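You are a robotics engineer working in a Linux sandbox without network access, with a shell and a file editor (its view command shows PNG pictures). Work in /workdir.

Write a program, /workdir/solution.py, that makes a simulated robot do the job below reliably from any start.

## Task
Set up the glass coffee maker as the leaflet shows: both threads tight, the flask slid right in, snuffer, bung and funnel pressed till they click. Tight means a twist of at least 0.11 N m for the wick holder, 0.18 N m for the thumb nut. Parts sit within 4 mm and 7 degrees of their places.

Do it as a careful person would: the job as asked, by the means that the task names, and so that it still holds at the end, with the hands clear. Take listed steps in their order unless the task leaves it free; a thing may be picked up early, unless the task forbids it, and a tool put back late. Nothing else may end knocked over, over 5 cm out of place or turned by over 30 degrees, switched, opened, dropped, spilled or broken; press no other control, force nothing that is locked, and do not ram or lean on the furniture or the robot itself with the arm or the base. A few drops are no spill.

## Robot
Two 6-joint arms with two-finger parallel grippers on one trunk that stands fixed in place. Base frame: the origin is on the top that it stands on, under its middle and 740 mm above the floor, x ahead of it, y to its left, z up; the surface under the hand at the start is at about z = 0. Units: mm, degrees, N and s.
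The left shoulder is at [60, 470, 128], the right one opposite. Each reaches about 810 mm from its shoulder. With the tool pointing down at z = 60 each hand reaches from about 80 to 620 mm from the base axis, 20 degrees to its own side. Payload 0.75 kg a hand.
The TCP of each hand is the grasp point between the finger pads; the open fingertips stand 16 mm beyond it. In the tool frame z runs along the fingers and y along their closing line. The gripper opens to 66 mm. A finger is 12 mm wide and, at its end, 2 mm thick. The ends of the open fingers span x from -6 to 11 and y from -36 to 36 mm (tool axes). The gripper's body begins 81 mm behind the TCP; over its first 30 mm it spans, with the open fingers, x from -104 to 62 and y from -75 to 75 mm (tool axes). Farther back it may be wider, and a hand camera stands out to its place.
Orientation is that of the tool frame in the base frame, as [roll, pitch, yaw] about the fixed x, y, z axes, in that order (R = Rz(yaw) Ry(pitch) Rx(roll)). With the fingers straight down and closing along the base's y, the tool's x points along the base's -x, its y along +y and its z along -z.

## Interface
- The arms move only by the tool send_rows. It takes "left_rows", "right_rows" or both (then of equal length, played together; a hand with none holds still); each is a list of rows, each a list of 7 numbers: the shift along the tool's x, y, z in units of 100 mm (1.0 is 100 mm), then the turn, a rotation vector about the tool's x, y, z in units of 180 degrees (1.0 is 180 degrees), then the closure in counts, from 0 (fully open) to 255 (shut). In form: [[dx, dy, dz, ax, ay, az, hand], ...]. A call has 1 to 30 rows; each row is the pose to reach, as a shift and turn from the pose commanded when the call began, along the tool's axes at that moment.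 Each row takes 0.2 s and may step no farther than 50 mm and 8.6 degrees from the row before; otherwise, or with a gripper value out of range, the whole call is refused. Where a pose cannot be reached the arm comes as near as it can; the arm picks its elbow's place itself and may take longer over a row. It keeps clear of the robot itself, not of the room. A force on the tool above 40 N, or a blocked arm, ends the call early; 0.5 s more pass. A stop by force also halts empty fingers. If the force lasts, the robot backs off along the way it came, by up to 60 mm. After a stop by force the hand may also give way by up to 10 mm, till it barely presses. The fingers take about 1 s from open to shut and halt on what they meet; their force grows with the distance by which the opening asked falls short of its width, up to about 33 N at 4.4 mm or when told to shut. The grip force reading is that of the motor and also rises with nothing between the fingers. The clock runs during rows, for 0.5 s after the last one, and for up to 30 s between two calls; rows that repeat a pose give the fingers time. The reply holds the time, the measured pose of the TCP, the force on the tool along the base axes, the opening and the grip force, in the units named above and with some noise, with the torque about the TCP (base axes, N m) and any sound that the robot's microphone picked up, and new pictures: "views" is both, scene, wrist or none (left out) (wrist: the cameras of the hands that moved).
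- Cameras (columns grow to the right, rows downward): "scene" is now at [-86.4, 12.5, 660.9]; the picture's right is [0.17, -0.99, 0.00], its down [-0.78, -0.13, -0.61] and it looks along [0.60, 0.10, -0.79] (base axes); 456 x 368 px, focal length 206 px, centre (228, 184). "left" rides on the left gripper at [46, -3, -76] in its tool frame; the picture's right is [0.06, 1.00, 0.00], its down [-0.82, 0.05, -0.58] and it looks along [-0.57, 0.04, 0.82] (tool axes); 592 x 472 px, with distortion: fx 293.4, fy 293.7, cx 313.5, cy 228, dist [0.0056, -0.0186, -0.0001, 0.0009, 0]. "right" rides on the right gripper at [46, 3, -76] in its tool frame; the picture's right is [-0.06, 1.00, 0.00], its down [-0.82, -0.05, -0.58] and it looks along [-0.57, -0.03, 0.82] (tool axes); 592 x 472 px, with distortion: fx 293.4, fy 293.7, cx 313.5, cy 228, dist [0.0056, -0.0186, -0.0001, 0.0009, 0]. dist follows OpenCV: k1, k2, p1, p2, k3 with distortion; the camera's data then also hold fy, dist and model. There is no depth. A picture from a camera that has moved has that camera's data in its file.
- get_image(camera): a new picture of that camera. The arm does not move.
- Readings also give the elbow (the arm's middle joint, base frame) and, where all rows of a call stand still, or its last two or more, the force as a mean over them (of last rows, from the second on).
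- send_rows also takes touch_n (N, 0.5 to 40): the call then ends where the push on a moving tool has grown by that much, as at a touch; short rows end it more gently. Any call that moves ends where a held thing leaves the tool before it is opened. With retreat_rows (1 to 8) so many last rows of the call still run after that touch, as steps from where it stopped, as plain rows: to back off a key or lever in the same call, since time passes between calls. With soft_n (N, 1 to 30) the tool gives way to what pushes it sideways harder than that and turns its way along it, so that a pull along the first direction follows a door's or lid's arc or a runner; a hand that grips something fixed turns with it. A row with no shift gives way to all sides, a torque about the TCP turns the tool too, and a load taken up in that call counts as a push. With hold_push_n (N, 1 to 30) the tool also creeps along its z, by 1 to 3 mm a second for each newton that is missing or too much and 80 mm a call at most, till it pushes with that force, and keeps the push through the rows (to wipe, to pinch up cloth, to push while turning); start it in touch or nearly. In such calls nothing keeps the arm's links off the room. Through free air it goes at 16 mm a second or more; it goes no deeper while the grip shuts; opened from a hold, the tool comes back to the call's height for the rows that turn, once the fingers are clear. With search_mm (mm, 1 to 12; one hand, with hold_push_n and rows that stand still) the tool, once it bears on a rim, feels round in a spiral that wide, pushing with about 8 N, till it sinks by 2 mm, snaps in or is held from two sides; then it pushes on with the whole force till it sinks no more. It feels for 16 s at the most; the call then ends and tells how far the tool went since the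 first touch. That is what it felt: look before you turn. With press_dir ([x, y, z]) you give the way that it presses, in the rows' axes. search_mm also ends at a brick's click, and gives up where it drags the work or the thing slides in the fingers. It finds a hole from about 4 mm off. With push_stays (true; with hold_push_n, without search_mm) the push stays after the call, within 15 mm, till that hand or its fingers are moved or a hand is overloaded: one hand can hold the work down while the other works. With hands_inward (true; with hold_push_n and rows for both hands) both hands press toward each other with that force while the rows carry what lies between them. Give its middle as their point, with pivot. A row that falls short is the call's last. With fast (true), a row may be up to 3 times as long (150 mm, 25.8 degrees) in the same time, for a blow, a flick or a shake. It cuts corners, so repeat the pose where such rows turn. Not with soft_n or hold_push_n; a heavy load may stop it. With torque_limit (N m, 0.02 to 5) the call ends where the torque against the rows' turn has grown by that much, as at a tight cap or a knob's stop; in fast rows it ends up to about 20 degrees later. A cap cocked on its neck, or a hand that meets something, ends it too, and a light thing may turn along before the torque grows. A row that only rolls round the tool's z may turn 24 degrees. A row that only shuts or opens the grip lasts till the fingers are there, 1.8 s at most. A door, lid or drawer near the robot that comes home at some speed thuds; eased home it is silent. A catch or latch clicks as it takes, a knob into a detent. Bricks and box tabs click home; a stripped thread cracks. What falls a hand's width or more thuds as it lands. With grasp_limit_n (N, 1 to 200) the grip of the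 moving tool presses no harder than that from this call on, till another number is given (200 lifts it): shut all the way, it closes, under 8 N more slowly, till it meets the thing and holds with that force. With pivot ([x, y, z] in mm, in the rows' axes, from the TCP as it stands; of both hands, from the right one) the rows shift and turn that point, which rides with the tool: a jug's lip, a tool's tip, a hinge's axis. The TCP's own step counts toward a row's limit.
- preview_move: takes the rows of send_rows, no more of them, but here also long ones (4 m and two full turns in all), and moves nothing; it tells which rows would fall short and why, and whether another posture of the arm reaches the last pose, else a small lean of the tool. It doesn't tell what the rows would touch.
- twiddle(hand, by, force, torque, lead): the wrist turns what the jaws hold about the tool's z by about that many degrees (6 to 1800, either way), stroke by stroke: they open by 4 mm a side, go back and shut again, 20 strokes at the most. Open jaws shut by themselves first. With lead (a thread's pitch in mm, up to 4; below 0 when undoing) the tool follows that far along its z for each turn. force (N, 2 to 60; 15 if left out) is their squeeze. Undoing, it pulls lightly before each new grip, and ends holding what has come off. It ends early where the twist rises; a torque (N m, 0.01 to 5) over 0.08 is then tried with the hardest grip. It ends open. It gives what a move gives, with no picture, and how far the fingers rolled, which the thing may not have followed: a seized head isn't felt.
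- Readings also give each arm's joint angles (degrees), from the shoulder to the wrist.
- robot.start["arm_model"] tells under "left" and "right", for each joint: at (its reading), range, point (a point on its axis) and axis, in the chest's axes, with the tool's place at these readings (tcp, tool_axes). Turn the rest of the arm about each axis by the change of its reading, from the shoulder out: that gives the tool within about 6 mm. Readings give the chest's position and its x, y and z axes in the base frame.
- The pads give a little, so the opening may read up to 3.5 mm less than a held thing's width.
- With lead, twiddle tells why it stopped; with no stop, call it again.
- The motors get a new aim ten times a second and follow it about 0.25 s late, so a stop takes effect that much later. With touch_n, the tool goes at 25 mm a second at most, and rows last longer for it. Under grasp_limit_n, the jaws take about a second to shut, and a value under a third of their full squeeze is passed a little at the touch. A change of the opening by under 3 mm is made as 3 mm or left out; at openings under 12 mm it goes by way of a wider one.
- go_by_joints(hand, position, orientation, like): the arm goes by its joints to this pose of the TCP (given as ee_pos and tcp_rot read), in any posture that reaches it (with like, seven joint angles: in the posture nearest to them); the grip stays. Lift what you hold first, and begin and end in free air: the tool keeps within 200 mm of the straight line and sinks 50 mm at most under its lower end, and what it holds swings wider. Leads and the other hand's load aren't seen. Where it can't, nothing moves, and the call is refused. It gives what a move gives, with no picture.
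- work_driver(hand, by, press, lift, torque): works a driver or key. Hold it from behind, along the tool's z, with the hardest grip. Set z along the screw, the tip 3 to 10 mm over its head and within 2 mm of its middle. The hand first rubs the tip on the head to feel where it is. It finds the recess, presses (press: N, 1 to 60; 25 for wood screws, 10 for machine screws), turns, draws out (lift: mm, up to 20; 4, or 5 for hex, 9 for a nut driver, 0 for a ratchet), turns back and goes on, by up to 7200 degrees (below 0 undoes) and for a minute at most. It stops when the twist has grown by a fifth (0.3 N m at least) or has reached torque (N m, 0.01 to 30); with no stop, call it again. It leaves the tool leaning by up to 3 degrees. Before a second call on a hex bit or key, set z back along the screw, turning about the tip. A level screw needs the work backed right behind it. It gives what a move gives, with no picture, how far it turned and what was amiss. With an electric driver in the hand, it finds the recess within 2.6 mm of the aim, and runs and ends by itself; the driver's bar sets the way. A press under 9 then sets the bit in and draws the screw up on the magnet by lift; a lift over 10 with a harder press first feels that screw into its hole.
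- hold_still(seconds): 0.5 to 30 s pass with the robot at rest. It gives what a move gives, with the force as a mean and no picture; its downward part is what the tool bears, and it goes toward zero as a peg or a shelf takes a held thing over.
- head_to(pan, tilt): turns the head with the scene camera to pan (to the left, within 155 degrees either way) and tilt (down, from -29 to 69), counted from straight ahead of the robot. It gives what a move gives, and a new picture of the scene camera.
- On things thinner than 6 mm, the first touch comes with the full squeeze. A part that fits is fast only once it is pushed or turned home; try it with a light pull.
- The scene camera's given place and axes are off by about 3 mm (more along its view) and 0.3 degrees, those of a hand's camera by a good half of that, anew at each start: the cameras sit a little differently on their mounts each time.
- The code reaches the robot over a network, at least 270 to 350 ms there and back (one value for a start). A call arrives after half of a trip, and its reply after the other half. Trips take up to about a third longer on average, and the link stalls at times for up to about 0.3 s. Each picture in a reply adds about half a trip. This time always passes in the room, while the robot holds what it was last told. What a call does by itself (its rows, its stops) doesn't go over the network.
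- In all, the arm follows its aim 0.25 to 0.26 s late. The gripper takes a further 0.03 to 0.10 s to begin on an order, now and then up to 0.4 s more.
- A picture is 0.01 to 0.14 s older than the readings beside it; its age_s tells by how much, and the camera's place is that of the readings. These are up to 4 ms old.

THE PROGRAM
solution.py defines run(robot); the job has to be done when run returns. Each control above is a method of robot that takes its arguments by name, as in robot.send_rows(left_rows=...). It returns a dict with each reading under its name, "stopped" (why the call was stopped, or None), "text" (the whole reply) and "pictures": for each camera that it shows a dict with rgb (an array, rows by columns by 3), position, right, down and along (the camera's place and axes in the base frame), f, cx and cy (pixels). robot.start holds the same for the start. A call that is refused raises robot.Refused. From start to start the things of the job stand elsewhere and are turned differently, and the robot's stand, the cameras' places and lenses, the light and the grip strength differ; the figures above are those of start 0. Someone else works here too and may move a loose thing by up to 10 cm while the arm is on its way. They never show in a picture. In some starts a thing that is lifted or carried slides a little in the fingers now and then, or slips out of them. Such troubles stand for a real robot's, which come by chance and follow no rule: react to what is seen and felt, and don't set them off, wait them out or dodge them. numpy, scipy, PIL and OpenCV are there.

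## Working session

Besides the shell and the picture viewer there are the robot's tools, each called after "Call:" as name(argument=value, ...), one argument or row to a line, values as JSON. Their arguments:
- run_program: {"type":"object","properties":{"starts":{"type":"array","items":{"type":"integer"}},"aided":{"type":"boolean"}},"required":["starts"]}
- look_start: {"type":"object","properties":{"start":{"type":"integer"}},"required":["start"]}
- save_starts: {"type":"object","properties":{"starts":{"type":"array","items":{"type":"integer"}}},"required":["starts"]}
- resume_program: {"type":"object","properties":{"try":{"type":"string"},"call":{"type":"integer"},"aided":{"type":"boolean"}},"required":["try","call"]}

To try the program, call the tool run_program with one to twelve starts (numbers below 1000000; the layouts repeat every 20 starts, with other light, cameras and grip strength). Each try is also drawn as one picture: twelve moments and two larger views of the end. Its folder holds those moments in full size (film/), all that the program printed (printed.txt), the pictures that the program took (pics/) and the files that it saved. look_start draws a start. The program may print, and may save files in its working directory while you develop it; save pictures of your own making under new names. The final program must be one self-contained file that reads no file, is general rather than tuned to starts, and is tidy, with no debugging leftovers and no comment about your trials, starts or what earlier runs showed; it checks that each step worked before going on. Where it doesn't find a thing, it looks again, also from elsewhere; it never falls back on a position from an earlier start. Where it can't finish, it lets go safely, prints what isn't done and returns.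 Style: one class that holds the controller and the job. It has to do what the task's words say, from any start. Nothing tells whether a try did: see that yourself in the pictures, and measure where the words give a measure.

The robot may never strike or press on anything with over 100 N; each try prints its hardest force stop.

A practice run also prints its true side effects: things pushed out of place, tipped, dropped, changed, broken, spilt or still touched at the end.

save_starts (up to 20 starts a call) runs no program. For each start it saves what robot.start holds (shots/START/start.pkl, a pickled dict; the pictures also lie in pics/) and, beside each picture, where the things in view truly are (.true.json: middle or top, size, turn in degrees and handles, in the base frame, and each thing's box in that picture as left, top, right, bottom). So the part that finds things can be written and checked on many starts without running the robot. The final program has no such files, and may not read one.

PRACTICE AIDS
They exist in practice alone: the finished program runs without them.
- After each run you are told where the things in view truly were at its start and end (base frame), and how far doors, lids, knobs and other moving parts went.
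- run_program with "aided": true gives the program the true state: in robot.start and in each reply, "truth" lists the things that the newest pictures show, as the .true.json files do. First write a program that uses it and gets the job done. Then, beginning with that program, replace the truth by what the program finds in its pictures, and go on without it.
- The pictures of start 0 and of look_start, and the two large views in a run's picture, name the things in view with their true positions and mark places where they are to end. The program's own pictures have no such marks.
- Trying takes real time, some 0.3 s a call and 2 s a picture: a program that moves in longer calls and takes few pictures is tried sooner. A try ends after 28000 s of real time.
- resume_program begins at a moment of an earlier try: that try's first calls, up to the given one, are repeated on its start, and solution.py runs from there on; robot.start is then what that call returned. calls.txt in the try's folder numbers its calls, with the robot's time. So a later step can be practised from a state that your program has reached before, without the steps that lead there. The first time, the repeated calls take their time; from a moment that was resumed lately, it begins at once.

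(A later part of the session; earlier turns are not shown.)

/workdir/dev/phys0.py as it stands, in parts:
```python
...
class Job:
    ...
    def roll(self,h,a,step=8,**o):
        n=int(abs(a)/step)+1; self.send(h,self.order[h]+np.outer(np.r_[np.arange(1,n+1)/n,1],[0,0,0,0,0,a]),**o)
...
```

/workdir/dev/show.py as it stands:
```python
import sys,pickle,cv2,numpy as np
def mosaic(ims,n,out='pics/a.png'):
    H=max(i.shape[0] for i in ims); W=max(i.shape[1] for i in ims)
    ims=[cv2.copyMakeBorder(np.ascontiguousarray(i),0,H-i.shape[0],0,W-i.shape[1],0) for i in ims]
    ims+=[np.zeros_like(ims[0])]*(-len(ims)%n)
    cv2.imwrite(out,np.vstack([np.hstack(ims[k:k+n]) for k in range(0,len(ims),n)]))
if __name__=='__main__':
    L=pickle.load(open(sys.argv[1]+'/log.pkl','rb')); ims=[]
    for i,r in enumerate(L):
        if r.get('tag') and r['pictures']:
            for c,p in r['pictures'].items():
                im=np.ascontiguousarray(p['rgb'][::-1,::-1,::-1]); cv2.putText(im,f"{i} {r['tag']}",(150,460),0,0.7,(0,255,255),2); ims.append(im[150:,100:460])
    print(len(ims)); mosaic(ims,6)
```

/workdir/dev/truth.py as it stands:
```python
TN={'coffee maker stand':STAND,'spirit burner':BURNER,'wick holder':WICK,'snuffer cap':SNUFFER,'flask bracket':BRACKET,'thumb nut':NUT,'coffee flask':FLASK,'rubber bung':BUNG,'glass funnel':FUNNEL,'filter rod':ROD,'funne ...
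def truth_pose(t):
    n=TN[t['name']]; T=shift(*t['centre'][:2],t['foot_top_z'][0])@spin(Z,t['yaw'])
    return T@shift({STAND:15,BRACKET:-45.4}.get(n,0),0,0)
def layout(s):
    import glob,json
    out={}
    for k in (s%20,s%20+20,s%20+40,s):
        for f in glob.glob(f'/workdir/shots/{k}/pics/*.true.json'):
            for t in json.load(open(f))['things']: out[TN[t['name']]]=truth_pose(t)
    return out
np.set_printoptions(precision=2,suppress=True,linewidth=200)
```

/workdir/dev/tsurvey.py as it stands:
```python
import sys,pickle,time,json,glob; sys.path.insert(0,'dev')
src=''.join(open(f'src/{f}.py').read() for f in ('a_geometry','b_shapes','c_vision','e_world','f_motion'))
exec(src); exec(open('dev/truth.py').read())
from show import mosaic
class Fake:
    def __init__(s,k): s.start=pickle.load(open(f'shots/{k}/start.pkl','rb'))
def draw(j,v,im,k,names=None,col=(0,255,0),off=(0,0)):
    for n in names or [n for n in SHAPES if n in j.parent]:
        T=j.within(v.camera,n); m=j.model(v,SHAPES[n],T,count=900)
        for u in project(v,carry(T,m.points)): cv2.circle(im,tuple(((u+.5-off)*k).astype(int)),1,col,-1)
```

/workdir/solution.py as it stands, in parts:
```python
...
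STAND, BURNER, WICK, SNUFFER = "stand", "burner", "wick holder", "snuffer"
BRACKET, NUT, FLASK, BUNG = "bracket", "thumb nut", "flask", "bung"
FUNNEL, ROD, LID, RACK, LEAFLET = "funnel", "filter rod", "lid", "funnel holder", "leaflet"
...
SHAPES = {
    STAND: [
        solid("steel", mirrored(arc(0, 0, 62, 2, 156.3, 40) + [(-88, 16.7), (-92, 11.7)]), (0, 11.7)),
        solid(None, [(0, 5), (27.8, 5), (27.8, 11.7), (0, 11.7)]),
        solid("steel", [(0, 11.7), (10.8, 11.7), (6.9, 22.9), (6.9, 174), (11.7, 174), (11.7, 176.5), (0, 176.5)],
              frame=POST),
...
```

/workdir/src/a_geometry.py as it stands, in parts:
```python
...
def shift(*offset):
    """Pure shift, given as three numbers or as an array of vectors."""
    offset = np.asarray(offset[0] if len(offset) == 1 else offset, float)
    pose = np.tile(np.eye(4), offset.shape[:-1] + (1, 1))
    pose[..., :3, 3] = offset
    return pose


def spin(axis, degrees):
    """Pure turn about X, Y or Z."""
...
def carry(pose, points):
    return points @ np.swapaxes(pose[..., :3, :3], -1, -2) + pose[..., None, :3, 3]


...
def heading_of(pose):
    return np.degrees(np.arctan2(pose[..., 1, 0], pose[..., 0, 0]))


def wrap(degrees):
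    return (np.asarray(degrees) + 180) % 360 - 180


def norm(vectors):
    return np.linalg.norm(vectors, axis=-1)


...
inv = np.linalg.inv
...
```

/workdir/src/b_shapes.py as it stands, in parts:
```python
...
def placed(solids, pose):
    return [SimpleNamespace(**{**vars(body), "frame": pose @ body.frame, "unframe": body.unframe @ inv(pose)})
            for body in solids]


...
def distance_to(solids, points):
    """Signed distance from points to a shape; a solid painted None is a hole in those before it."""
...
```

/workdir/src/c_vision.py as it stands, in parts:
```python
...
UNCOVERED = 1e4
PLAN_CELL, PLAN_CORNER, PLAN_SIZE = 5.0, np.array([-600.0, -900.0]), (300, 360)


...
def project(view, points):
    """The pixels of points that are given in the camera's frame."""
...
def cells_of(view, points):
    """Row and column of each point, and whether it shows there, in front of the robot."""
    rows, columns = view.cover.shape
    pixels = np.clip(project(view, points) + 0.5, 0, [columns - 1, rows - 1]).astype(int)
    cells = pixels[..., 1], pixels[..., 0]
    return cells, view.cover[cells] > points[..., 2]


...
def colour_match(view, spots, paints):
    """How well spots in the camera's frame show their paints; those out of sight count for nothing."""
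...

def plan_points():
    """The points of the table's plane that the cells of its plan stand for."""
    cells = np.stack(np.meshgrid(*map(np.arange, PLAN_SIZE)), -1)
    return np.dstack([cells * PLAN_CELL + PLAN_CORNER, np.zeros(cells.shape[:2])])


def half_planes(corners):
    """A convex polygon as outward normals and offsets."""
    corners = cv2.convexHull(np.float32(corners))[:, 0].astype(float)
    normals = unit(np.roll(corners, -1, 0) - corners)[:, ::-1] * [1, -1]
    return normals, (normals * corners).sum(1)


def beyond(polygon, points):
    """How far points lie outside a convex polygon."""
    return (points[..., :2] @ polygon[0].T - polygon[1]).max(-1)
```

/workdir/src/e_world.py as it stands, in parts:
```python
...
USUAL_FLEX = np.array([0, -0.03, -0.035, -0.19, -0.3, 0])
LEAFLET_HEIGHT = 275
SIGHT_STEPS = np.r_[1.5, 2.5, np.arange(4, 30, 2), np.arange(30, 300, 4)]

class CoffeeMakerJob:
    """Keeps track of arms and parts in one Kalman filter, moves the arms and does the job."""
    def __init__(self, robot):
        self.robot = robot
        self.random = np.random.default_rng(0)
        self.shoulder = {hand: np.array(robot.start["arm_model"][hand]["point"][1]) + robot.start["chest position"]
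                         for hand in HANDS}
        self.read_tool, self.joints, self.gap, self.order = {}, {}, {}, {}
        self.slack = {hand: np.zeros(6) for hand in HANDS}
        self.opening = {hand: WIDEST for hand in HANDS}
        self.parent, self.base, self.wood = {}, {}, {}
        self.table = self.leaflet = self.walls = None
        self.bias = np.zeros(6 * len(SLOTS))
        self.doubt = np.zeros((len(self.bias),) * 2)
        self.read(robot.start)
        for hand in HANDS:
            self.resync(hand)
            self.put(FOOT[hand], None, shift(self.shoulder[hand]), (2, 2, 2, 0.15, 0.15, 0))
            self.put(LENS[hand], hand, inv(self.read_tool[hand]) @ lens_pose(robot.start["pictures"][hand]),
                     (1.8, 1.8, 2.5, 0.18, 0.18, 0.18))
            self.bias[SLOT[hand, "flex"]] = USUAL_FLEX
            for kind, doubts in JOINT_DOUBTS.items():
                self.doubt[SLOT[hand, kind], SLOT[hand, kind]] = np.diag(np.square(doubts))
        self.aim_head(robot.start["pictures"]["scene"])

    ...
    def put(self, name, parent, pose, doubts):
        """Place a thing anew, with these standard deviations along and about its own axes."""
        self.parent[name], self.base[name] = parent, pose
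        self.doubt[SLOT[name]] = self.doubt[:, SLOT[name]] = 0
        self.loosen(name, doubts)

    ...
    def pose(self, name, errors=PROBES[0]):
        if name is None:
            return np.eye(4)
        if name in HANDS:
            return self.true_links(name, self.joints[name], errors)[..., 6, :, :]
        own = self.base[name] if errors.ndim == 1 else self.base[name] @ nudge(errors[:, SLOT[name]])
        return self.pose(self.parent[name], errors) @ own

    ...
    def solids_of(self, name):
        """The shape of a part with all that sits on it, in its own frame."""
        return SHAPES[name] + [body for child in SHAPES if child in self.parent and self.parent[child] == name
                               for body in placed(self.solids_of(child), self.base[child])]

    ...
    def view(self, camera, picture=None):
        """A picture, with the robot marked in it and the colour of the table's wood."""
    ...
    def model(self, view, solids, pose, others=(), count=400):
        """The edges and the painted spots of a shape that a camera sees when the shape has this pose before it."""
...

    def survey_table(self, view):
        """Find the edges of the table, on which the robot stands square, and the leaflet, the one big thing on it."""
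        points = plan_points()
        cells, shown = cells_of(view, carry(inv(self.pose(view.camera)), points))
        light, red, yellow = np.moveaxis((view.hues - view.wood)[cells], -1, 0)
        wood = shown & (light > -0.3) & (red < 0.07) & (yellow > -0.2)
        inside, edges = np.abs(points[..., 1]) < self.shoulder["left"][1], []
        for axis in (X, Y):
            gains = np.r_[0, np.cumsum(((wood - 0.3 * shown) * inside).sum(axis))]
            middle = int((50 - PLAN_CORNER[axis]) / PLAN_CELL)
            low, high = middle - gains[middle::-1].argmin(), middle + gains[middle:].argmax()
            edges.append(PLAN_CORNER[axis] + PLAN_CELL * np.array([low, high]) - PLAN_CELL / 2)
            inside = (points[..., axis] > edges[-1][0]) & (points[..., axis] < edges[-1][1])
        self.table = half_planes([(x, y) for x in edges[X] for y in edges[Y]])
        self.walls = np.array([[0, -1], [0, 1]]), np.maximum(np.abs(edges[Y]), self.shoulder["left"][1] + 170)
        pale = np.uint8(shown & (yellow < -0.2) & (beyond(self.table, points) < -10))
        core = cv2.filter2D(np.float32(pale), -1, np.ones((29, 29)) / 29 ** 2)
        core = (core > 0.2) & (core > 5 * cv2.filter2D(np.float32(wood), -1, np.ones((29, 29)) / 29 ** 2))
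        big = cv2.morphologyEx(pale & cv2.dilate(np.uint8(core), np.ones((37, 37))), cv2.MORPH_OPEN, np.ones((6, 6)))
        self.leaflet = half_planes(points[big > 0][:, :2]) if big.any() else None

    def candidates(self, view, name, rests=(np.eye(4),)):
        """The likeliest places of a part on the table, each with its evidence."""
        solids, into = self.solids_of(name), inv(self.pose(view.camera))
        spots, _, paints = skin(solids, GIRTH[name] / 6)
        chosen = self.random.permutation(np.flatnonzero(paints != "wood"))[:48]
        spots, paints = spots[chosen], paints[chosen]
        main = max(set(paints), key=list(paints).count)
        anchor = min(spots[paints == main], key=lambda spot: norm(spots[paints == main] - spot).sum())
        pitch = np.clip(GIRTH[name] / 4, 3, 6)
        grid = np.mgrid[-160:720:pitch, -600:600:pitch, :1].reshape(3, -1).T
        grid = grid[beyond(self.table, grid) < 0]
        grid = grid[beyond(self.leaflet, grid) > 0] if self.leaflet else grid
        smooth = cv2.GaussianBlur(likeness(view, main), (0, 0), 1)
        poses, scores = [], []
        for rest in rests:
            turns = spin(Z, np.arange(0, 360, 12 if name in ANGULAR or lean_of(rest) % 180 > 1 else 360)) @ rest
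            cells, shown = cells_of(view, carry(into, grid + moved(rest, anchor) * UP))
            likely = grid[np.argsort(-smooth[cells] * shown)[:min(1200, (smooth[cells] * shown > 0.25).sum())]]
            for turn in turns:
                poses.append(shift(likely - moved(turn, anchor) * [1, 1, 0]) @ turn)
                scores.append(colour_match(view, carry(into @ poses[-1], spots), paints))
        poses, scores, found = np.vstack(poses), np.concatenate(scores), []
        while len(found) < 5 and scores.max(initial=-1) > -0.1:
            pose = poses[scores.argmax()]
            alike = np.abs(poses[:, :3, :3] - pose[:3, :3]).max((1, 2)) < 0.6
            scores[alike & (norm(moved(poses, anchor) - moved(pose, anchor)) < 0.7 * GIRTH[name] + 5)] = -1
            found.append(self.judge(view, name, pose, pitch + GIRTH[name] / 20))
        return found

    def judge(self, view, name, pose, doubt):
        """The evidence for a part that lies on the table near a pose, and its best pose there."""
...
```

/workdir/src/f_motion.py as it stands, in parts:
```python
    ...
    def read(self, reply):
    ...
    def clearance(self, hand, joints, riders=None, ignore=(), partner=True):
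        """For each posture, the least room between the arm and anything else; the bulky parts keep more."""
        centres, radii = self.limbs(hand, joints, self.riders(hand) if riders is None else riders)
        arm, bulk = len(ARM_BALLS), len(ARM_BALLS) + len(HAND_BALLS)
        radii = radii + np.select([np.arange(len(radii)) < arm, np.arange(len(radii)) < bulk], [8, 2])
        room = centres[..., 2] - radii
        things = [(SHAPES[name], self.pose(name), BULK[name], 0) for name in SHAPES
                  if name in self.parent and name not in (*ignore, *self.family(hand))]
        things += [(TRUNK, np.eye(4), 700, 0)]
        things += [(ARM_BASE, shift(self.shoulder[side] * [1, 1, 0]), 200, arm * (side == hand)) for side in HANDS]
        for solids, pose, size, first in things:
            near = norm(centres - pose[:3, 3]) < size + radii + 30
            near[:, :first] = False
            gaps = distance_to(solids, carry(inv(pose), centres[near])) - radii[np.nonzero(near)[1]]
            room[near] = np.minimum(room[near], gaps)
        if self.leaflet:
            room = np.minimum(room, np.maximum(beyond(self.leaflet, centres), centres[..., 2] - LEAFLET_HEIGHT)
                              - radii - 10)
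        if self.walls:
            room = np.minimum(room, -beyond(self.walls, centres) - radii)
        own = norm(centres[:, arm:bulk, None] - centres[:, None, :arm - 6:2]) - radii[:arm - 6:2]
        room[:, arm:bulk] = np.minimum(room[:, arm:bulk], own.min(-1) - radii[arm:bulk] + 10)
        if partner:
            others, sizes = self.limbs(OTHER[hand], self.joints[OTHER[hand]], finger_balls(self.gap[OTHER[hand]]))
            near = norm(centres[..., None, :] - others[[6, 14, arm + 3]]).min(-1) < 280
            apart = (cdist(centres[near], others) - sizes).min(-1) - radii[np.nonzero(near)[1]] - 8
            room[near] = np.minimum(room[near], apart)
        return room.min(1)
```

View /workdir/pics/a.png

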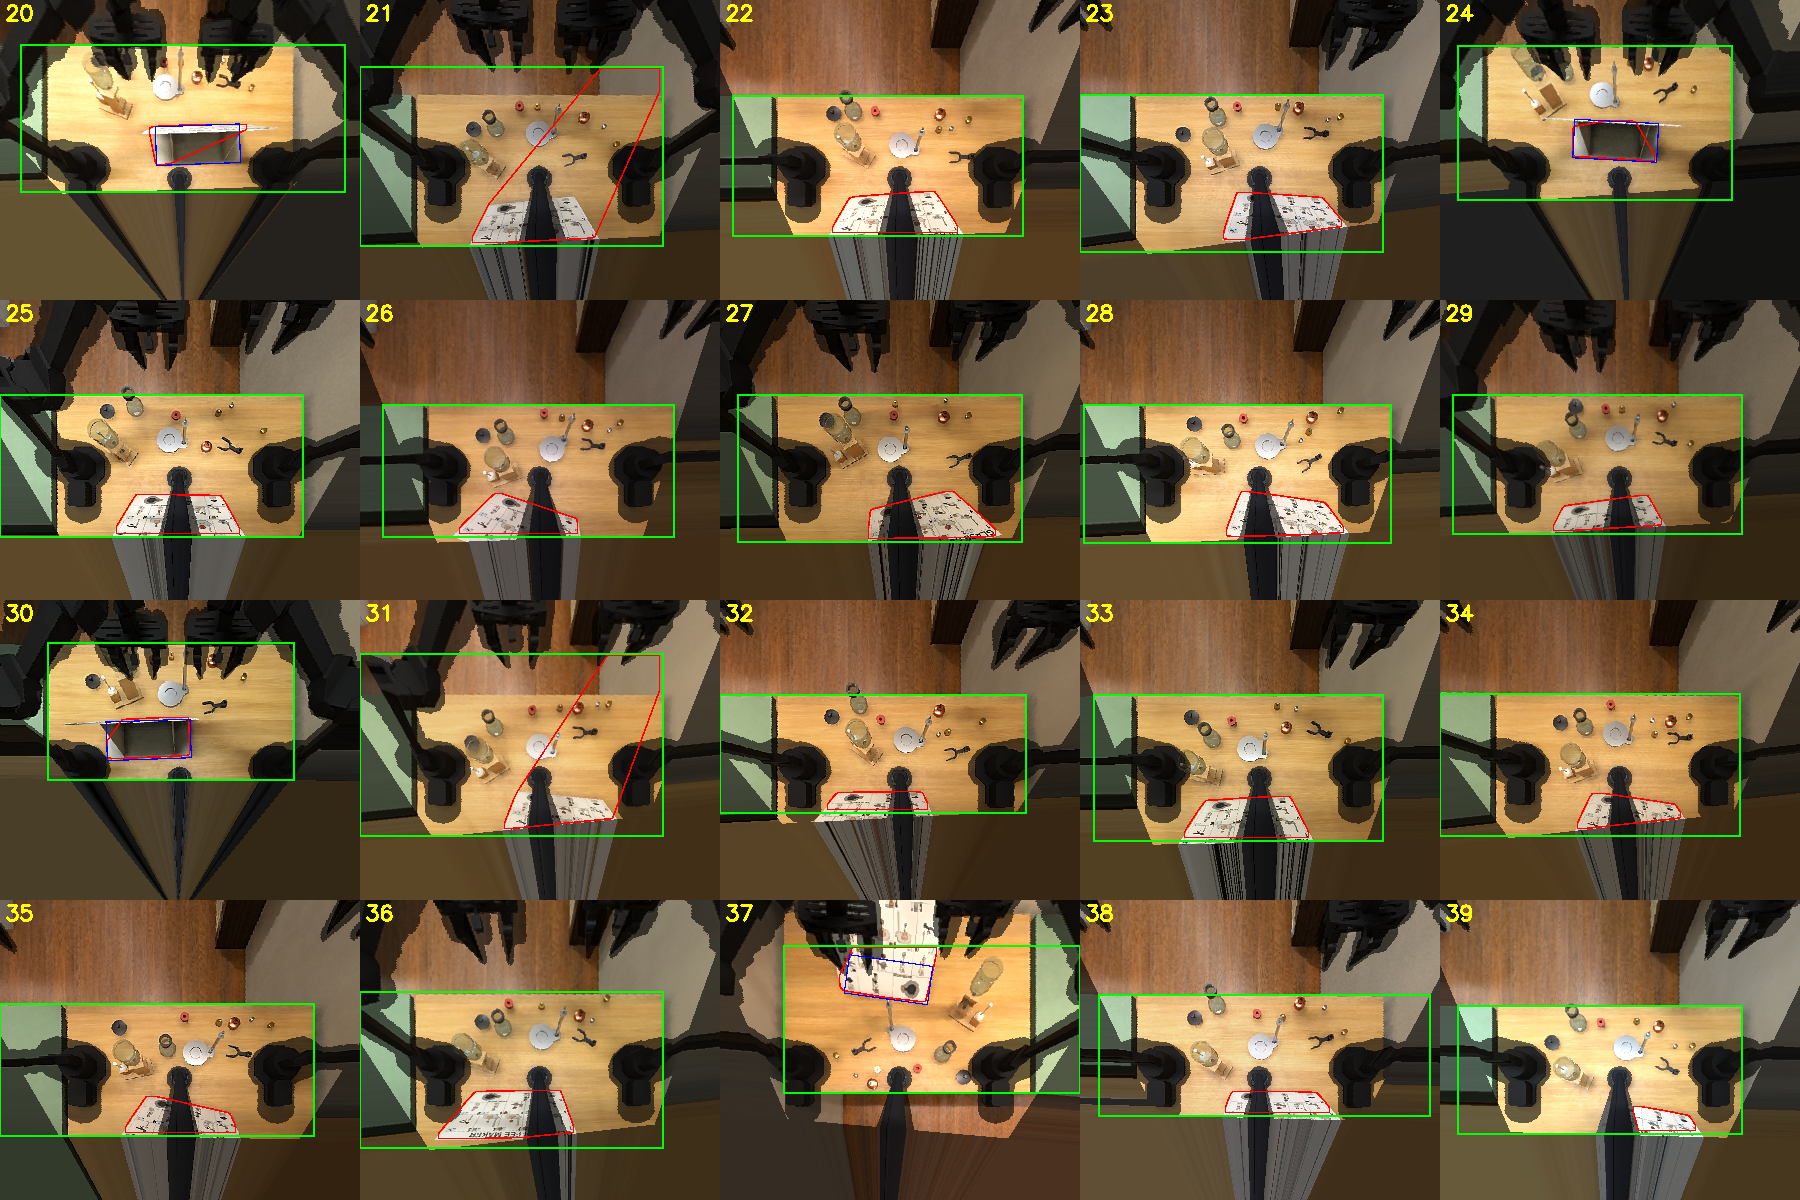

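```bash
cd /workdir; python3 - <<'EOF'
p='src/e_world.py'; s=open(p).read()
s=s.replace("wood = shown & (light > -0.3) & (red < 0.07) & (yellow > -0.2)","""wood = shown & (red - light / 4 < 0.09) & (red > -0.12) & (yellow > -0.18)
        pale = shown & (red < -0.03) & (yellow < -0.14)""")
s=s.replace("((wood - 0.3 * shown) * inside)","((wood - 0.55 * shown + 0.5 * pale) * inside)")
s=s.replace("pale = np.uint8(shown & (yellow < -0.2) & (beyond(self.table, points) < -10))","pale = np.uint8(pale & (beyond(self.table, points) < -10))")
open(p,'w').write(s)
EOF
python3 dev/t1.py $(seq 0 59); python3 -c "
import cv2; im=cv2.imread('pics/a.png'); H=im.shape[0]//2; import numpy as np
cv2.imwrite('pics/a.png',cv2.resize(np.hstack([im[:H],im[H:]]),None,fx=.55,fy=.55,interpolation=cv2.INTER_AREA))"
```

```text
0 leaflet out by 11.0 [174.0, -92.0, 133.0] [420.0, 193.0, 265.0] 92.0 table [[0.0, 1.0, 672.5], [-1.0, -0.0, 197.5], [0.0, -1.0, 577.5], [1.0, -0.0, 677.5]] 0.12
4 leaflet out by 11.0 [194.0, 19.0, 133.0] [420.0, 193.0, 265.0] 87.0 table [[0.0, 1.0, 657.5], [-1.0, -0.0, 97.5], [0.0, -1.0, 572.5], [1.0, -0.0, 667.5]] 0.1
10 leaflet out by 10.0 [198.0, 154.0, 133.0] [420.0, 193.0, 265.0] 92.0 table [[0.0, 1.0, 637.5], [-1.0, -0.0, 162.5], [0.0, -1.0, 577.5], [1.0, -0.0, 677.5]] 0.1
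17 leaflet out by 11.0 [499.0, 55.0, 133.0] [420.0, 193.0, 265.0] -98.0 table [[0.0, 1.0, 567.5], [-1.0, -0.0, 67.5], [0.0, -1.0, 657.5], [1.0, -0.0, 637.5]] 0.1
20 leaflet out by 11.0 [174.0, -92.0, 133.0] [420.0, 193.0, 265.0] 92.0 table [[0.0, 1.0, 457.5], [-1.0, -0.0, 62.5], [0.0, -1.0, 822.5], [1.0, -0.0, 667.5]] 0.09
24 leaflet out by 25.0 [194.0, 19.0, 133.0] [420.0, 193.0, 265.0] 87.0 table [[0.0, 1.0, 657.5], [-1.0, -0.0, 102.5], [0.0, -1.0, 567.5], [1.0, -0.0, 662.5]] 0.09
30 leaflet out by 20.0 [198.0, 154.0, 133.0] [420.0, 193.0, 265.0] 92.0 table [[0.0, 1.0, 652.5], [-1.0, -0.0, 2.5], [0.0, -1.0, 577.5], [1.0, -0.0, 677.5]] 0.09
37 leaflet out by 16.0 [499.0, 55.0, 133.0] [420.0, 193.0, 265.0] -98.0 table [[0.0, 1.0, 482.5], [-1.0, -0.0, 67.5], [0.0, -1.0, 652.5], [1.0, -0.0, 807.5]] 0.1
40 leaflet out by 16.0 [174.0, -92.0, 133.0] [420.0, 193.0, 265.0] 92.0 table [[0.0, 1.0, 672.5], [-1.0, -0.0, 192.5], [0.0, -1.0, 582.5], [1.0, -0.0, 677.5]] 0.1
44 leaflet out by 28.0 [194.0, 19.0, 133.0] [420.0, 193.0, 265.0] 87.0 table [[0.0, 1.0, 667.5], [-1.0, -0.0, 72.5], [0.0, -1.0, 902.5], [1.0, -0.0, 677.5]] 0.1
50 leaflet out by 79.0 [198.0, 154.0, 133.0] [420.0, 193.0, 265.0] 92.0 table [[0.0, 1.0, 347.5], [-1.0, -0.0, 217.5], [0.0, -1.0, 582.5], [1.0, -0.0, 682.5]] 0.09
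57 leaflet out by 24.0 [499.0, 55.0, 133.0] [420.0, 193.0, 265.0] -98.0 table [[0.0, 1.0, 577.5], [-1.0, -0.0, 67.5], [0.0, -1.0, 667.5], [1.0, -0.0, 652.5]] 0.1
```

View /workdir/pics/a.png

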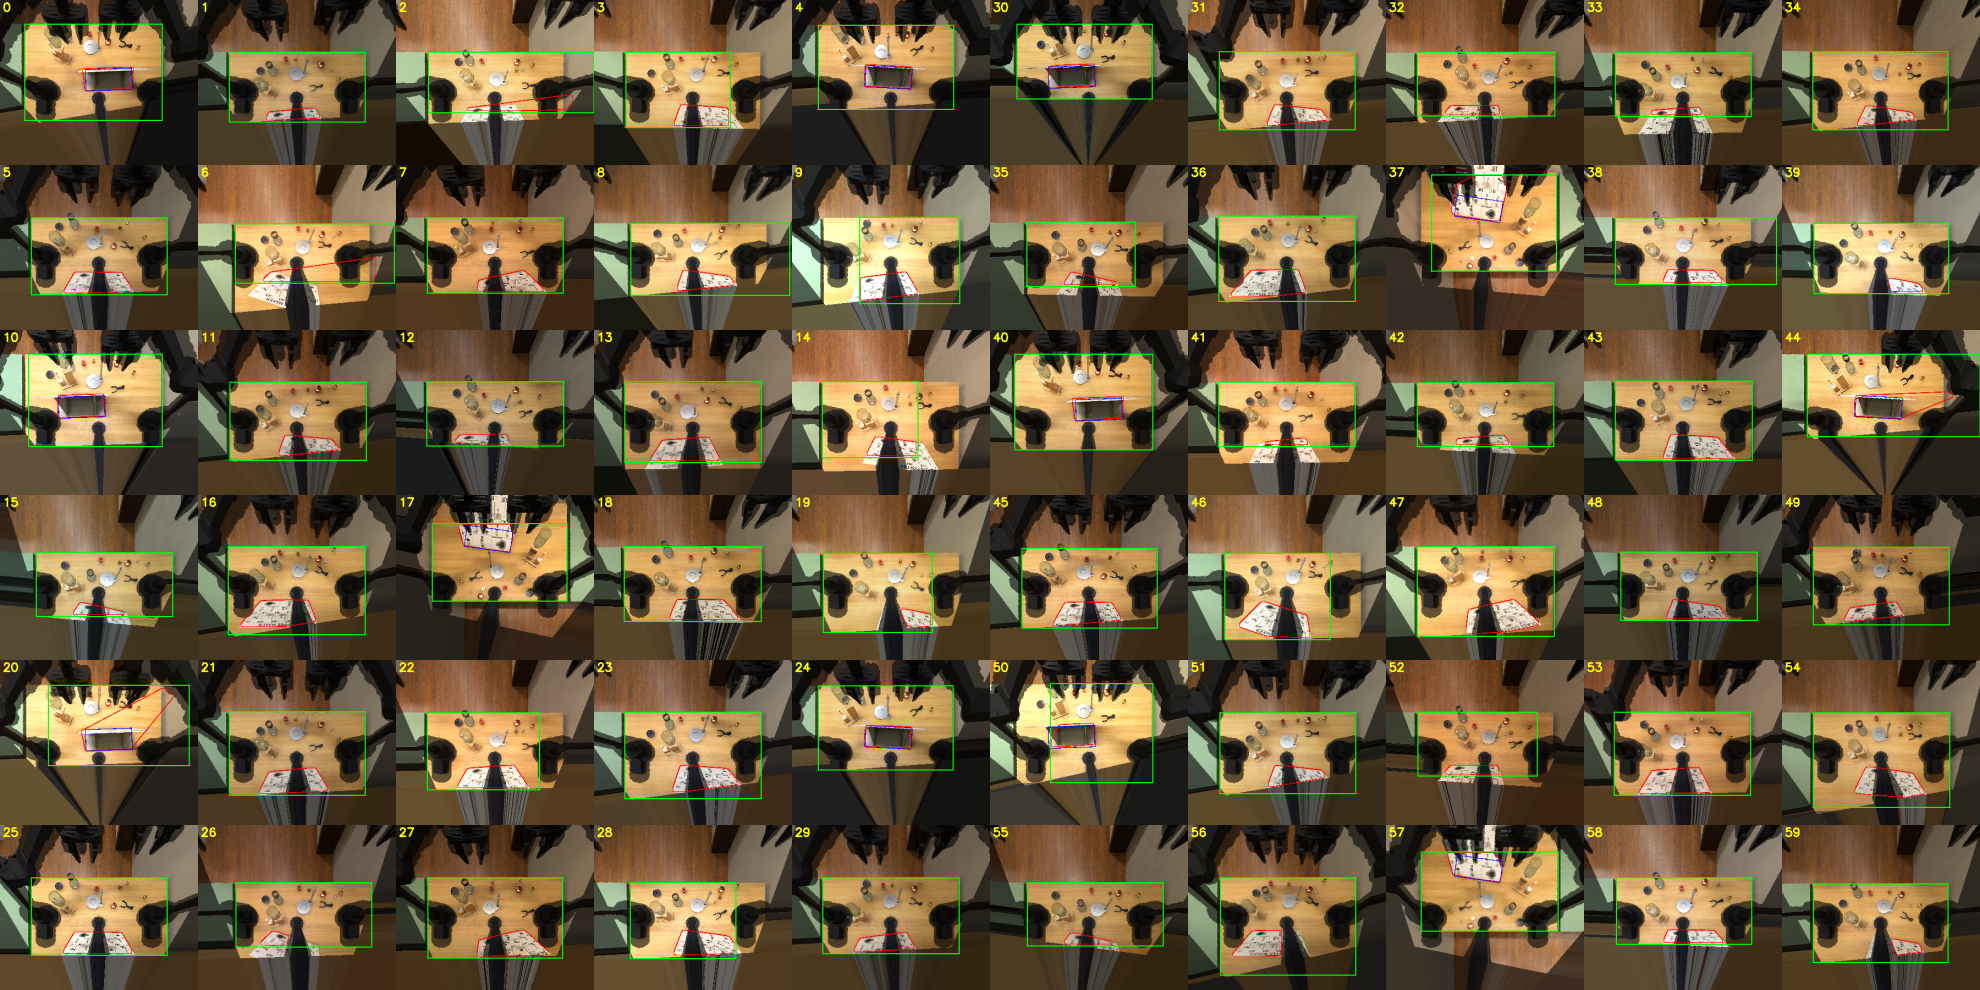

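```bash
cd /workdir; python3 - <<'EOF'
p='src/e_world.py'; s=open(p).read()
a=s.index('    def survey_table'); b=s.index('    def candidates')
s=s[:a]+'''    def survey_table(self, view):
        """Find the table's front and back edge, square to the robot, and the leaflet, the one big thing on it."""
        points = plan_points()
        cells, shown = cells_of(view, carry(inv(self.pose(view.camera)), points))
        light, red, yellow = np.moveaxis((view.hues - view.wood)[cells], -1, 0)
        pale = shown & (yellow + 0.15 * np.clip(light, -0.7, 0.3) < -0.19)
        wood, tone = shown & ~pale, light - 2 * red
        steps = np.ma.array(np.roll(tone, 2, 1) - np.roll(tone, -2, 1), mask=~(np.roll(wood, 2, 1) & np.roll(wood, -2, 1)))
        steps = np.ma.median(steps, 0).filled(0) * (steps.count(0) > 50)
        xs = points[0, :, 0]
        back, front = xs[(steps < -0.12) & (xs < -30)].max(initial=xs[0]), xs[(steps > 0.12) & (xs > 250)].min(initial=xs[-1])
        self.table = half_planes([(x, y) for x in (back + 10, front + 10) for y in points[[0, -1], 0, 1]])
        pale = np.uint8(pale & (beyond(self.table, points) < -10))
        pales, woods = (cv2.blur(np.float32(mask), (29, 29)) for mask in (pale, wood))
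        near = cv2.dilate(np.uint8((pales > 0.2) & (pales > 5 * woods)), np.ones((37, 37)))
        big = cv2.morphologyEx(pale & near, cv2.MORPH_OPEN, np.ones((6, 6)))
        self.leaflet = half_planes(points[big > 0][:, :2]) if big.any() else None

'''+s[b:]
s=s.replace("self.table = self.leaflet = self.walls = None","self.table = self.leaflet = None")
open(p,'w').write(s)
p='src/c_vision.py'; s=open(p).read()
s=s.replace("PLAN_CELL, PLAN_CORNER, PLAN_SIZE = 5.0, np.array([-600.0, -900.0]), (300, 360)\n","")
a=s.index('def plan_points'); b=s.index('def half_planes')
s=s[:a]+'''def plan_points(pitch=5.0):
    """A grid on the table's plane, as wide as the arms' feet stand."""
    return np.mgrid[-550:551:pitch, -400:801:pitch, :1].transpose(1, 2, 3, 0)[:, :, 0, [1, 0, 2]]


'''+s[b:]
open(p,'w').write(s)
p='src/f_motion.py'; s=open(p).read()
s=s.replace('''        if self.walls:
            room = np.minimum(room, -beyond(self.walls, centres) - radii)
''','')
s=s.replace("        room = centres[..., 2] - radii\n","        room = np.minimum(centres[..., 2], ELBOW_ROOM - np.abs(centres[..., 1])) - radii\n")
open(p,'w').write(s)
p='src/e_world.py'; s=open(p).read()
s=s.replace("LEAFLET_HEIGHT = 275\n","LEAFLET_HEIGHT, ELBOW_ROOM = 275, 670\n")
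open(p,'w').write(s)
EOF
python3 dev/t1.py $(seq 0 59); python3 -c "
import cv2; im=cv2.imread('pics/a.png'); H=im.shape[0]//2; import numpy as np
cv2.imwrite('pics/a.png',cv2.resize(np.hstack([im[:H],im[H:]]),None,fx=.8,fy=.8,interpolation=cv2.INTER_AREA))"
```

```text
0 leaflet out by 12.0 [174.0, -92.0, 133.0] [420.0, 193.0, 265.0] 92.0 table [[0.0, 1.0, 550.0], [-1.0, -0.0, 390.0], [0.0, -1.0, 550.0], [1.0, -0.0, 675.0]] 0.07
4 leaflet out by 11.0 [194.0, 19.0, 133.0] [420.0, 193.0, 265.0] 87.0 table [[0.0, 1.0, 550.0], [-1.0, -0.0, 390.0], [0.0, -1.0, 550.0], [1.0, -0.0, 670.0]] 0.05
10 leaflet out by 14.0 [198.0, 154.0, 133.0] [420.0, 193.0, 265.0] 92.0 table [[0.0, 1.0, 550.0], [-1.0, -0.0, 390.0], [0.0, -1.0, 550.0], [1.0, -0.0, 675.0]] 0.06
17 leaflet out by 11.0 [499.0, 55.0, 133.0] [420.0, 193.0, 265.0] -98.0 table [[0.0, 1.0, 550.0], [-1.0, -0.0, 50.0], [0.0, -1.0, 550.0], [1.0, -0.0, 810.0]] 0.06
20 leaflet out by 11.0 [174.0, -92.0, 133.0] [420.0, 193.0, 265.0] 92.0 table [[0.0, 1.0, 550.0], [-1.0, -0.0, 35.0], [0.0, -1.0, 550.0], [1.0, -0.0, 670.0]] 0.06
24 leaflet out by 13.0 [194.0, 19.0, 133.0] [420.0, 193.0, 265.0] 87.0 table [[0.0, 1.0, 550.0], [-1.0, -0.0, 390.0], [0.0, -1.0, 550.0], [1.0, -0.0, 665.0]] 0.06
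30 leaflet out by 17.0 [198.0, 154.0, 133.0] [420.0, 193.0, 265.0] 92.0 table [[0.0, 1.0, 550.0], [-1.0, -0.0, 390.0], [0.0, -1.0, 550.0], [1.0, -0.0, 810.0]] 0.05
37 leaflet out by None [499.0, 55.0, 133.0] [420.0, 193.0, 265.0] -98.0 table [[0.0, 1.0, 550.0], [-1.0, -0.0, 50.0], [0.0, -1.0, 550.0], [1.0, -0.0, 315.0]] 0.05
40 leaflet out by 10.0 [174.0, -92.0, 133.0] [420.0, 193.0, 265.0] 92.0 table [[0.0, 1.0, 550.0], [-1.0, -0.0, 390.0], [0.0, -1.0, 550.0], [1.0, -0.0, 675.0]] 0.05
44 leaflet out by 11.0 [194.0, 19.0, 133.0] [420.0, 193.0, 265.0] 87.0 table [[0.0, 1.0, 550.0], [-1.0, -0.0, 390.0], [0.0, -1.0, 550.0], [1.0, -0.0, 675.0]] 0.05
50 leaflet out by 17.0 [198.0, 154.0, 133.0] [420.0, 193.0, 265.0] 92.0 table [[0.0, 1.0, 550.0], [-1.0, -0.0, 30.0], [0.0, -1.0, 550.0], [1.0, -0.0, 370.0]] 0.05
57 leaflet out by 25.0 [499.0, 55.0, 133.0] [420.0, 193.0, 265.0] -98.0 table [[0.0, 1.0, 550.0], [-1.0, -0.0, 50.0], [0.0, -1.0, 550.0], [1.0, -0.0, 810.0]] 0.05
```

View /workdir/pics/a.png

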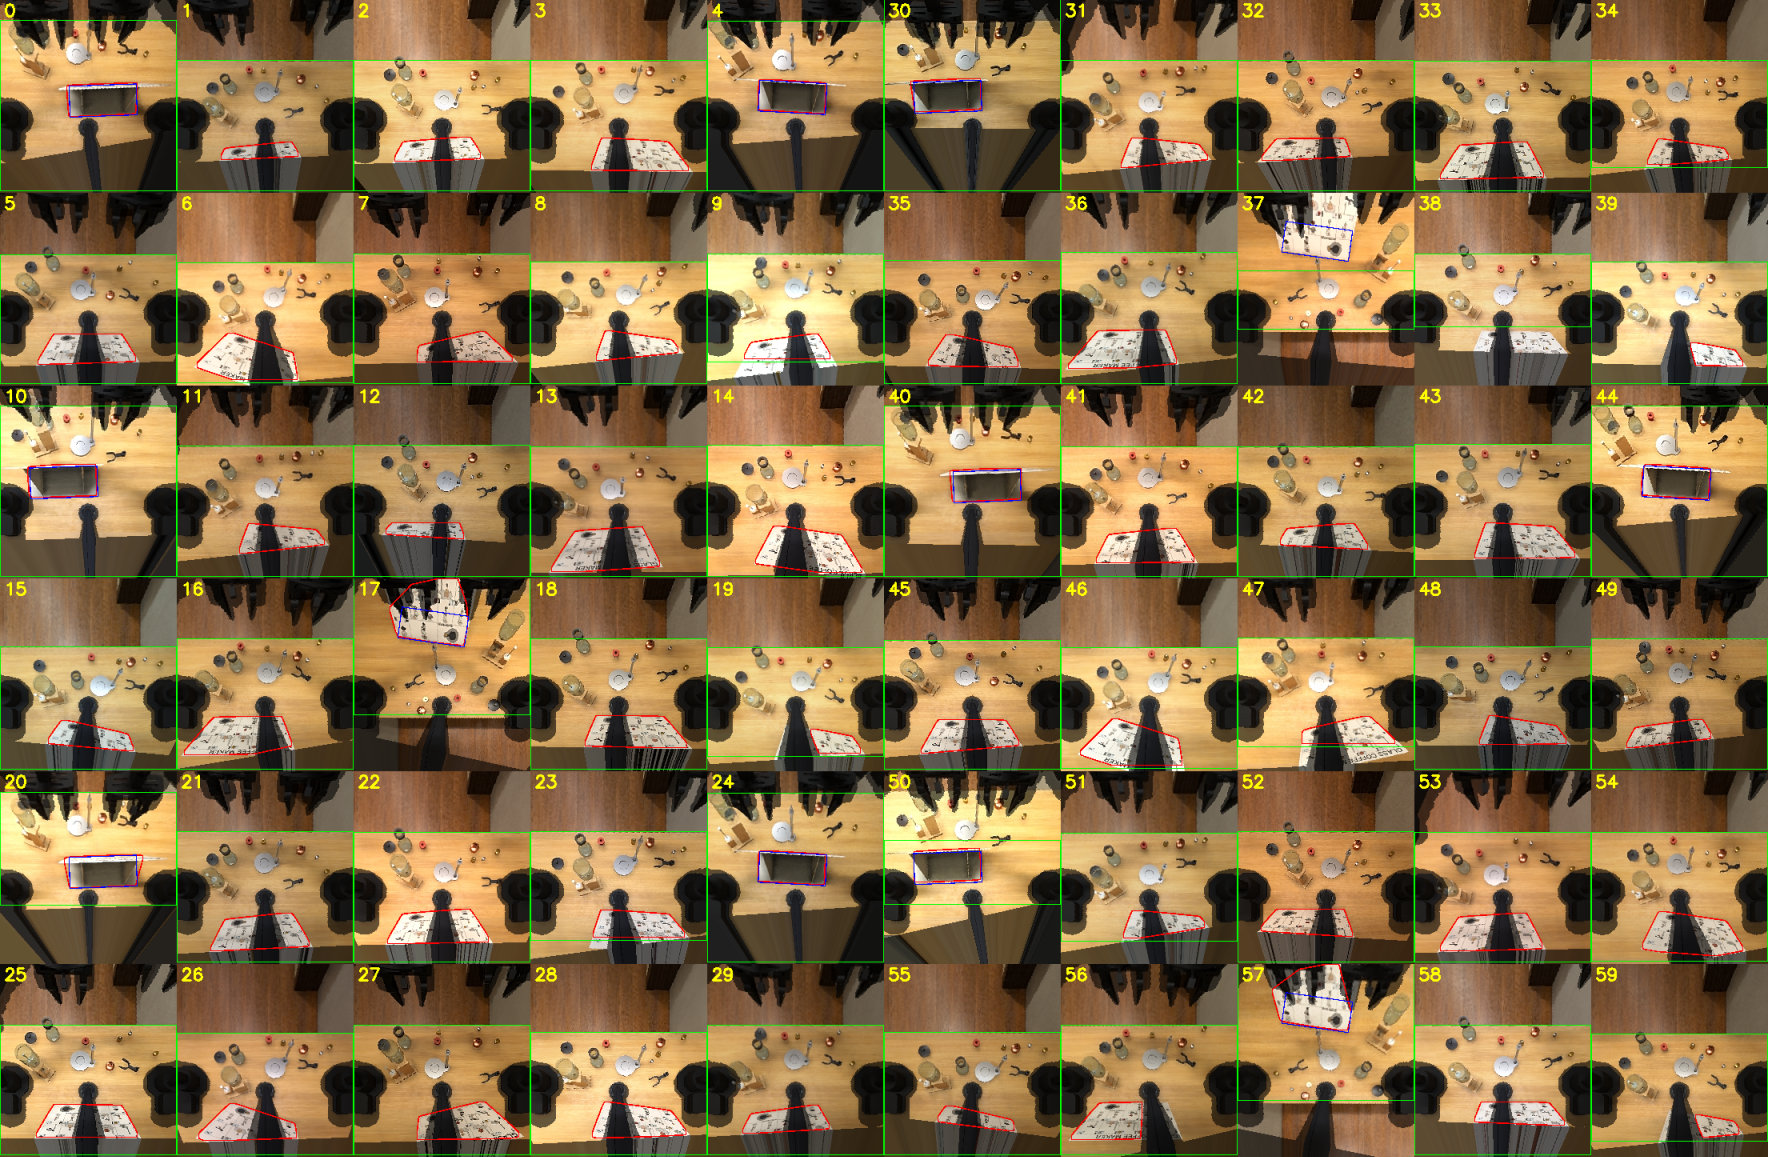

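```bash
cd /workdir; python3 - <<'EOF'
p='src/e_world.py'; s=open(p).read()
a=s.index('        wood, tone = shown & ~pale'); b=s.index('        pale = np.uint8(pale &')
s=s[:a]+'''        wood, xs = shown & ~pale, points[0, :, 0]
        seen = wood.sum(0) > 30
        tones = np.interp(xs, xs[seen], np.ma.median(np.ma.array(light - 2 * red, mask=~wood), 0)[seen])
        steps = np.convolve(np.pad(tones, 8, "edge"), np.sign(np.arange(-8, 9)) / 8, "valid")
        edges = [xs[(sense * steps * beside).argmax()] if (sense * steps * beside).max() > 0.2 else end
                 for sense, beside, end in ((-1, xs < -30, xs[0]), (1, xs > 250, xs[-1]))]
        self.table = half_planes([(x, y) for x in edges for y in points[[0, -1], 0, 1]])
'''+s[b:]
s+='''
    def find_parts(self, view, names):
        """Place the parts that a picture shows on the table, the surest first and no two on one spot."""
        finds = [(score, name, pose) for name in names for score, pose in self.candidates(view, name)]
        for score, name, pose in sorted(finds, key=lambda find: -find[0]):
            others = [other for other in SHAPES if other in self.parent]
            if score > 10 and name not in others and all(
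                    distance_to(SHAPES[other], carry(inv(self.pose(other)) @ pose, HULLS[name])).min() > 0
                    for other in others):
                self.put(name, None, pose, (7, 7, 0.3, 0.2, 0.2, 4 * (name in ANGULAR)))
'''
s=s.replace('''        """The shape of a part with all that sits on it, in its own frame."""
        return SHAPES[name] + [body for child in SHAPES if child in self.parent and self.parent[child] == name
                               for body in placed(self.solids_of(child), self.base[child])]''','''        """The shape by which a part is known on the table."""
        return SHAPES[name] + [body for part, seat in IN_RACK.items() if name == RACK
                               for body in placed(SHAPES[part], seat)]''')
open(p,'w').write(s)
EOF
python3 dev/t1.py $(seq 0 59) | cut -c1-30,75-
cat > dev/t3.py <<'EOF'
exec(open('dev/tsurvey.py').read())
names=[n for n in SHAPES if n not in IN_RACK]
for s in map(int,sys.argv[1:]):
    t0=time.time(); f=Fake(s); j=CoffeeMakerJob(f); v=j.view('scene',f.start['pictures']['scene']); j.survey_table(v); L=layout(s); out=[]
    for n in names:
        c=j.candidates(v,n)
        if n not in L: out.append(f'{n[:4]} ?'); continue
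        ok=[norm((p-L[n])[:2,3])<14 and (n not in ANGULAR or abs(wrap(heading_of(p)-heading_of(L[n])))<10) for sc,p in c]
        g=max([sc for (sc,p),o in zip(c,ok) if o],default=-9); b=max([sc for (sc,p),o in zip(c,ok) if not o],default=-9)
        out.append(f"{n[:4]} {g:3.0f}/{b:3.0f}"+('!' if b>g else ' '))
    print(f'{s:2}',*out,round(time.time()-t0,1))
EOF
python3 dev/t3.py 1 2 3 5 6 7 8 9 17 21 22
```

```text
0 leaflet out by 12.0 [174.0, le [[0.0, 1.0, 550.0], [-1.0, -0.0, 400.0], [0.0, -1.0, 550.0], [1.0, -0.0, 680.0]] 0.07
4 leaflet out by 11.0 [194.0, e [[0.0, 1.0, 550.0], [-1.0, -0.0, 400.0], [0.0, -1.0, 550.0], [1.0, -0.0, 670.0]] 0.05
10 leaflet out by 14.0 [198.0,ble [[0.0, 1.0, 550.0], [-1.0, -0.0, 400.0], [0.0, -1.0, 550.0], [1.0, -0.0, 675.0]] 0.06
17 leaflet out by 11.0 [499.0,ble [[0.0, 1.0, 550.0], [-1.0, -0.0, 70.0], [0.0, -1.0, 550.0], [1.0, -0.0, 630.0]] 0.06
20 leaflet out by 11.0 [174.0,ble [[0.0, 1.0, 550.0], [-1.0, -0.0, 400.0], [0.0, -1.0, 550.0], [1.0, -0.0, 670.0]] 0.06
24 leaflet out by 13.0 [194.0,le [[0.0, 1.0, 550.0], [-1.0, -0.0, 400.0], [0.0, -1.0, 550.0], [1.0, -0.0, 665.0]] 0.06
30 leaflet out by 17.0 [198.0,ble [[0.0, 1.0, 550.0], [-1.0, -0.0, 400.0], [0.0, -1.0, 550.0], [1.0, -0.0, 675.0]] 0.05
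37 leaflet out by 21.0 [499.0,ble [[0.0, 1.0, 550.0], [-1.0, -0.0, 70.0], [0.0, -1.0, 550.0], [1.0, -0.0, 720.0]] 0.06
40 leaflet out by 10.0 [174.0,ble [[0.0, 1.0, 550.0], [-1.0, -0.0, 400.0], [0.0, -1.0, 550.0], [1.0, -0.0, 680.0]] 0.05
44 leaflet out by 11.0 [194.0,le [[0.0, 1.0, 550.0], [-1.0, -0.0, 400.0], [0.0, -1.0, 550.0], [1.0, -0.0, 680.0]] 0.06
50 leaflet out by 17.0 [198.0,ble [[0.0, 1.0, 550.0], [-1.0, -0.0, 400.0], [0.0, -1.0, 550.0], [1.0, -0.0, 680.0]] 0.05
57 leaflet out by 25.0 [499.0,ble [[0.0, 1.0, 550.0], [-1.0, -0.0, 70.0], [0.0, -1.0, 550.0], [1.0, -0.0, 800.0]] 0.06
 1 stan  35/ 16  burn  30/  8  wick  12/ 13! snuf  -9/ 13! thum  31/ 26  bung  32/ -9  flas  -9/  7! lid  45/ -1  brac  -9/ 17! funn  -9/  0! 1.5
 2 stan  32/ 19  burn  28/  4  wick  23/  6  snuf  -9/  5! thum  30/ 27  bung  25/ -9  flas  -9/  2! lid  39/  9  brac  -9/  6! funn  -9/  5! 1.1
 3 stan  -9/ 16! burn  24/  8  wick   8/ 10! snuf  -9/ 12! thum  32/ 27  bung  24/ -9  flas  -9/  4! lid  44/  6  brac  -9/  3! funn ? 1.2
 5 stan  35/ 21  burn  26/  3  wick  18/ 15  snuf  -9/ 33! thum  23/ 36! bung  32/ -9  flas  -9/  7! lid  46/ 27  brac  26/  9  funn  -9/  1! 1.3
 6 stan  34/ 21  burn  27/ 12  wick  18/  7  snuf  -9/ 11! thum  28/ 32! bung  21/ -9  flas  -9/ -1! lid  47/  3  brac  -9/  9! funn ? 1.1
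 7 stan  36/ 18  burn  21/  5  wick   8/ 10! snuf  -9/ 20! thum  27/ 22  bung  37/ -9  flas  -9/  8! lid  45/ 10  brac  35/ 13  funn  -9/  3! 1.2
 8 stan  35/ 21  burn  27/  9  wick  19/  9  snuf  -9/ 13! thum  33/ 34! bung  34/ -9  flas  -9/ -1! lid  48/ 20  brac  -9/ -2! funn  -9/  3! 1.1
 9 stan  -9/ 13! burn  29/  8  wick   3/  6! snuf  -9/ 10! thum  30/ 24  bung  19/ -9  flas  -9/  1! lid  38/ 14  brac  -9/ 12! funn  -9/  5! 1.1
17 stan  -9/ 12! burn  25/ 26! wick  -9/ 11! snuf  -9/ 21! thum  32/ 15  bung  40/ -9  flas  29/  5  lid  37/ 27  brac  30/  6  funn  -9/  6! 1.6
21 stan  30/ 16  burn  30/ 10  wick   6/ 15! snuf  -9/ 13! thum  30/ 16  bung  21/ -9  flas  -9/  5! lid  47/  3  brac  -9/ 13! funn  -9/  2! 1.2
22 stan  38/ 21  burn  28/ 10  wick  21/ 12  snuf  -9/ 10! thum  25/ 34! bung  35/ -9  flas  -9/  7! lid  45/ 19  brac  33/ 15  funn  -9/  4! 1.3
```

```bash
cd /workdir; cat > dev/t4.py <<'EOF'
exec(open('dev/tsurvey.py').read())
names=[STAND,FLASK,BRACKET,RACK,SNUFFER,WICK,NUT]; ims=[]
for s in map(int,sys.argv[1:]):
    f=Fake(s); j=CoffeeMakerJob(f); v=j.view('scene',f.start['pictures']['scene']); j.survey_table(v); L=layout(s); out=[]
    if RACK not in L: L[RACK]=shift(L[FUNNEL][:3,3]*[1,1,0])@spin(Z,np.degrees(np.arctan2(*(L[ROD]-L[FUNNEL])[1::-1,3])))@shift(30,0,0)
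    for n in names:
        sc,p=j.judge(v,n,L[n],4); T=inv(j.pose(v.camera))@p; m=j.model(v,j.solids_of(n),T)
        cm=colour_match(v,carry(T,m.spots),m.paints); out.append(f'{n[:4]} {sc:.0f} c{25*cm:.0f}')
        u=project(v,carry(T,m.points)); c=(u.min(0)+u.max(0))/2; w=int(max(8,(u.max(0)-u.min(0)).max()*.6)); k=130/w
        M=np.array([[k,0,130-k*c[0]],[0,k,130-k*c[1]]]); im=cv2.warpAffine(np.ascontiguousarray(f.start['pictures']['scene']['rgb'][...,::-1]),M,(260,260),flags=cv2.INTER_CUBIC)
        for q in u: cv2.circle(im,tuple((q*k+M[:,2]).astype(int)),1,(0,255,0),-1)
        ims.append(im)
    print(s,*out)
mosaic(ims,7)
EOF
python3 dev/t4.py 1 3 9 17 22
```

```text
1 stan 36 c13 flas 34 c11 brac 34 c12 funn 15 c9 snuf 21 c9 wick 6 c5 thum 32 c11
3 stan 31 c13 flas 24 c5 brac 19 c3 funn 19 c5 snuf 8 c1 wick 16 c12 thum 32 c17
9 stan 32 c14 flas 28 c11 brac 17 c1 funn 12 c7 snuf -1 c1 wick 9 c8 thum 28 c10
17 stan 35 c13 flas 31 c10 brac 30 c10 funn 22 c9 snuf 39 c16 wick 7 c-7 thum 31 c11
22 stan 37 c15 flas 29 c10 brac 34 c12 funn 18 c9 snuf 19 c7 wick 22 c10 thum 24 c8
```

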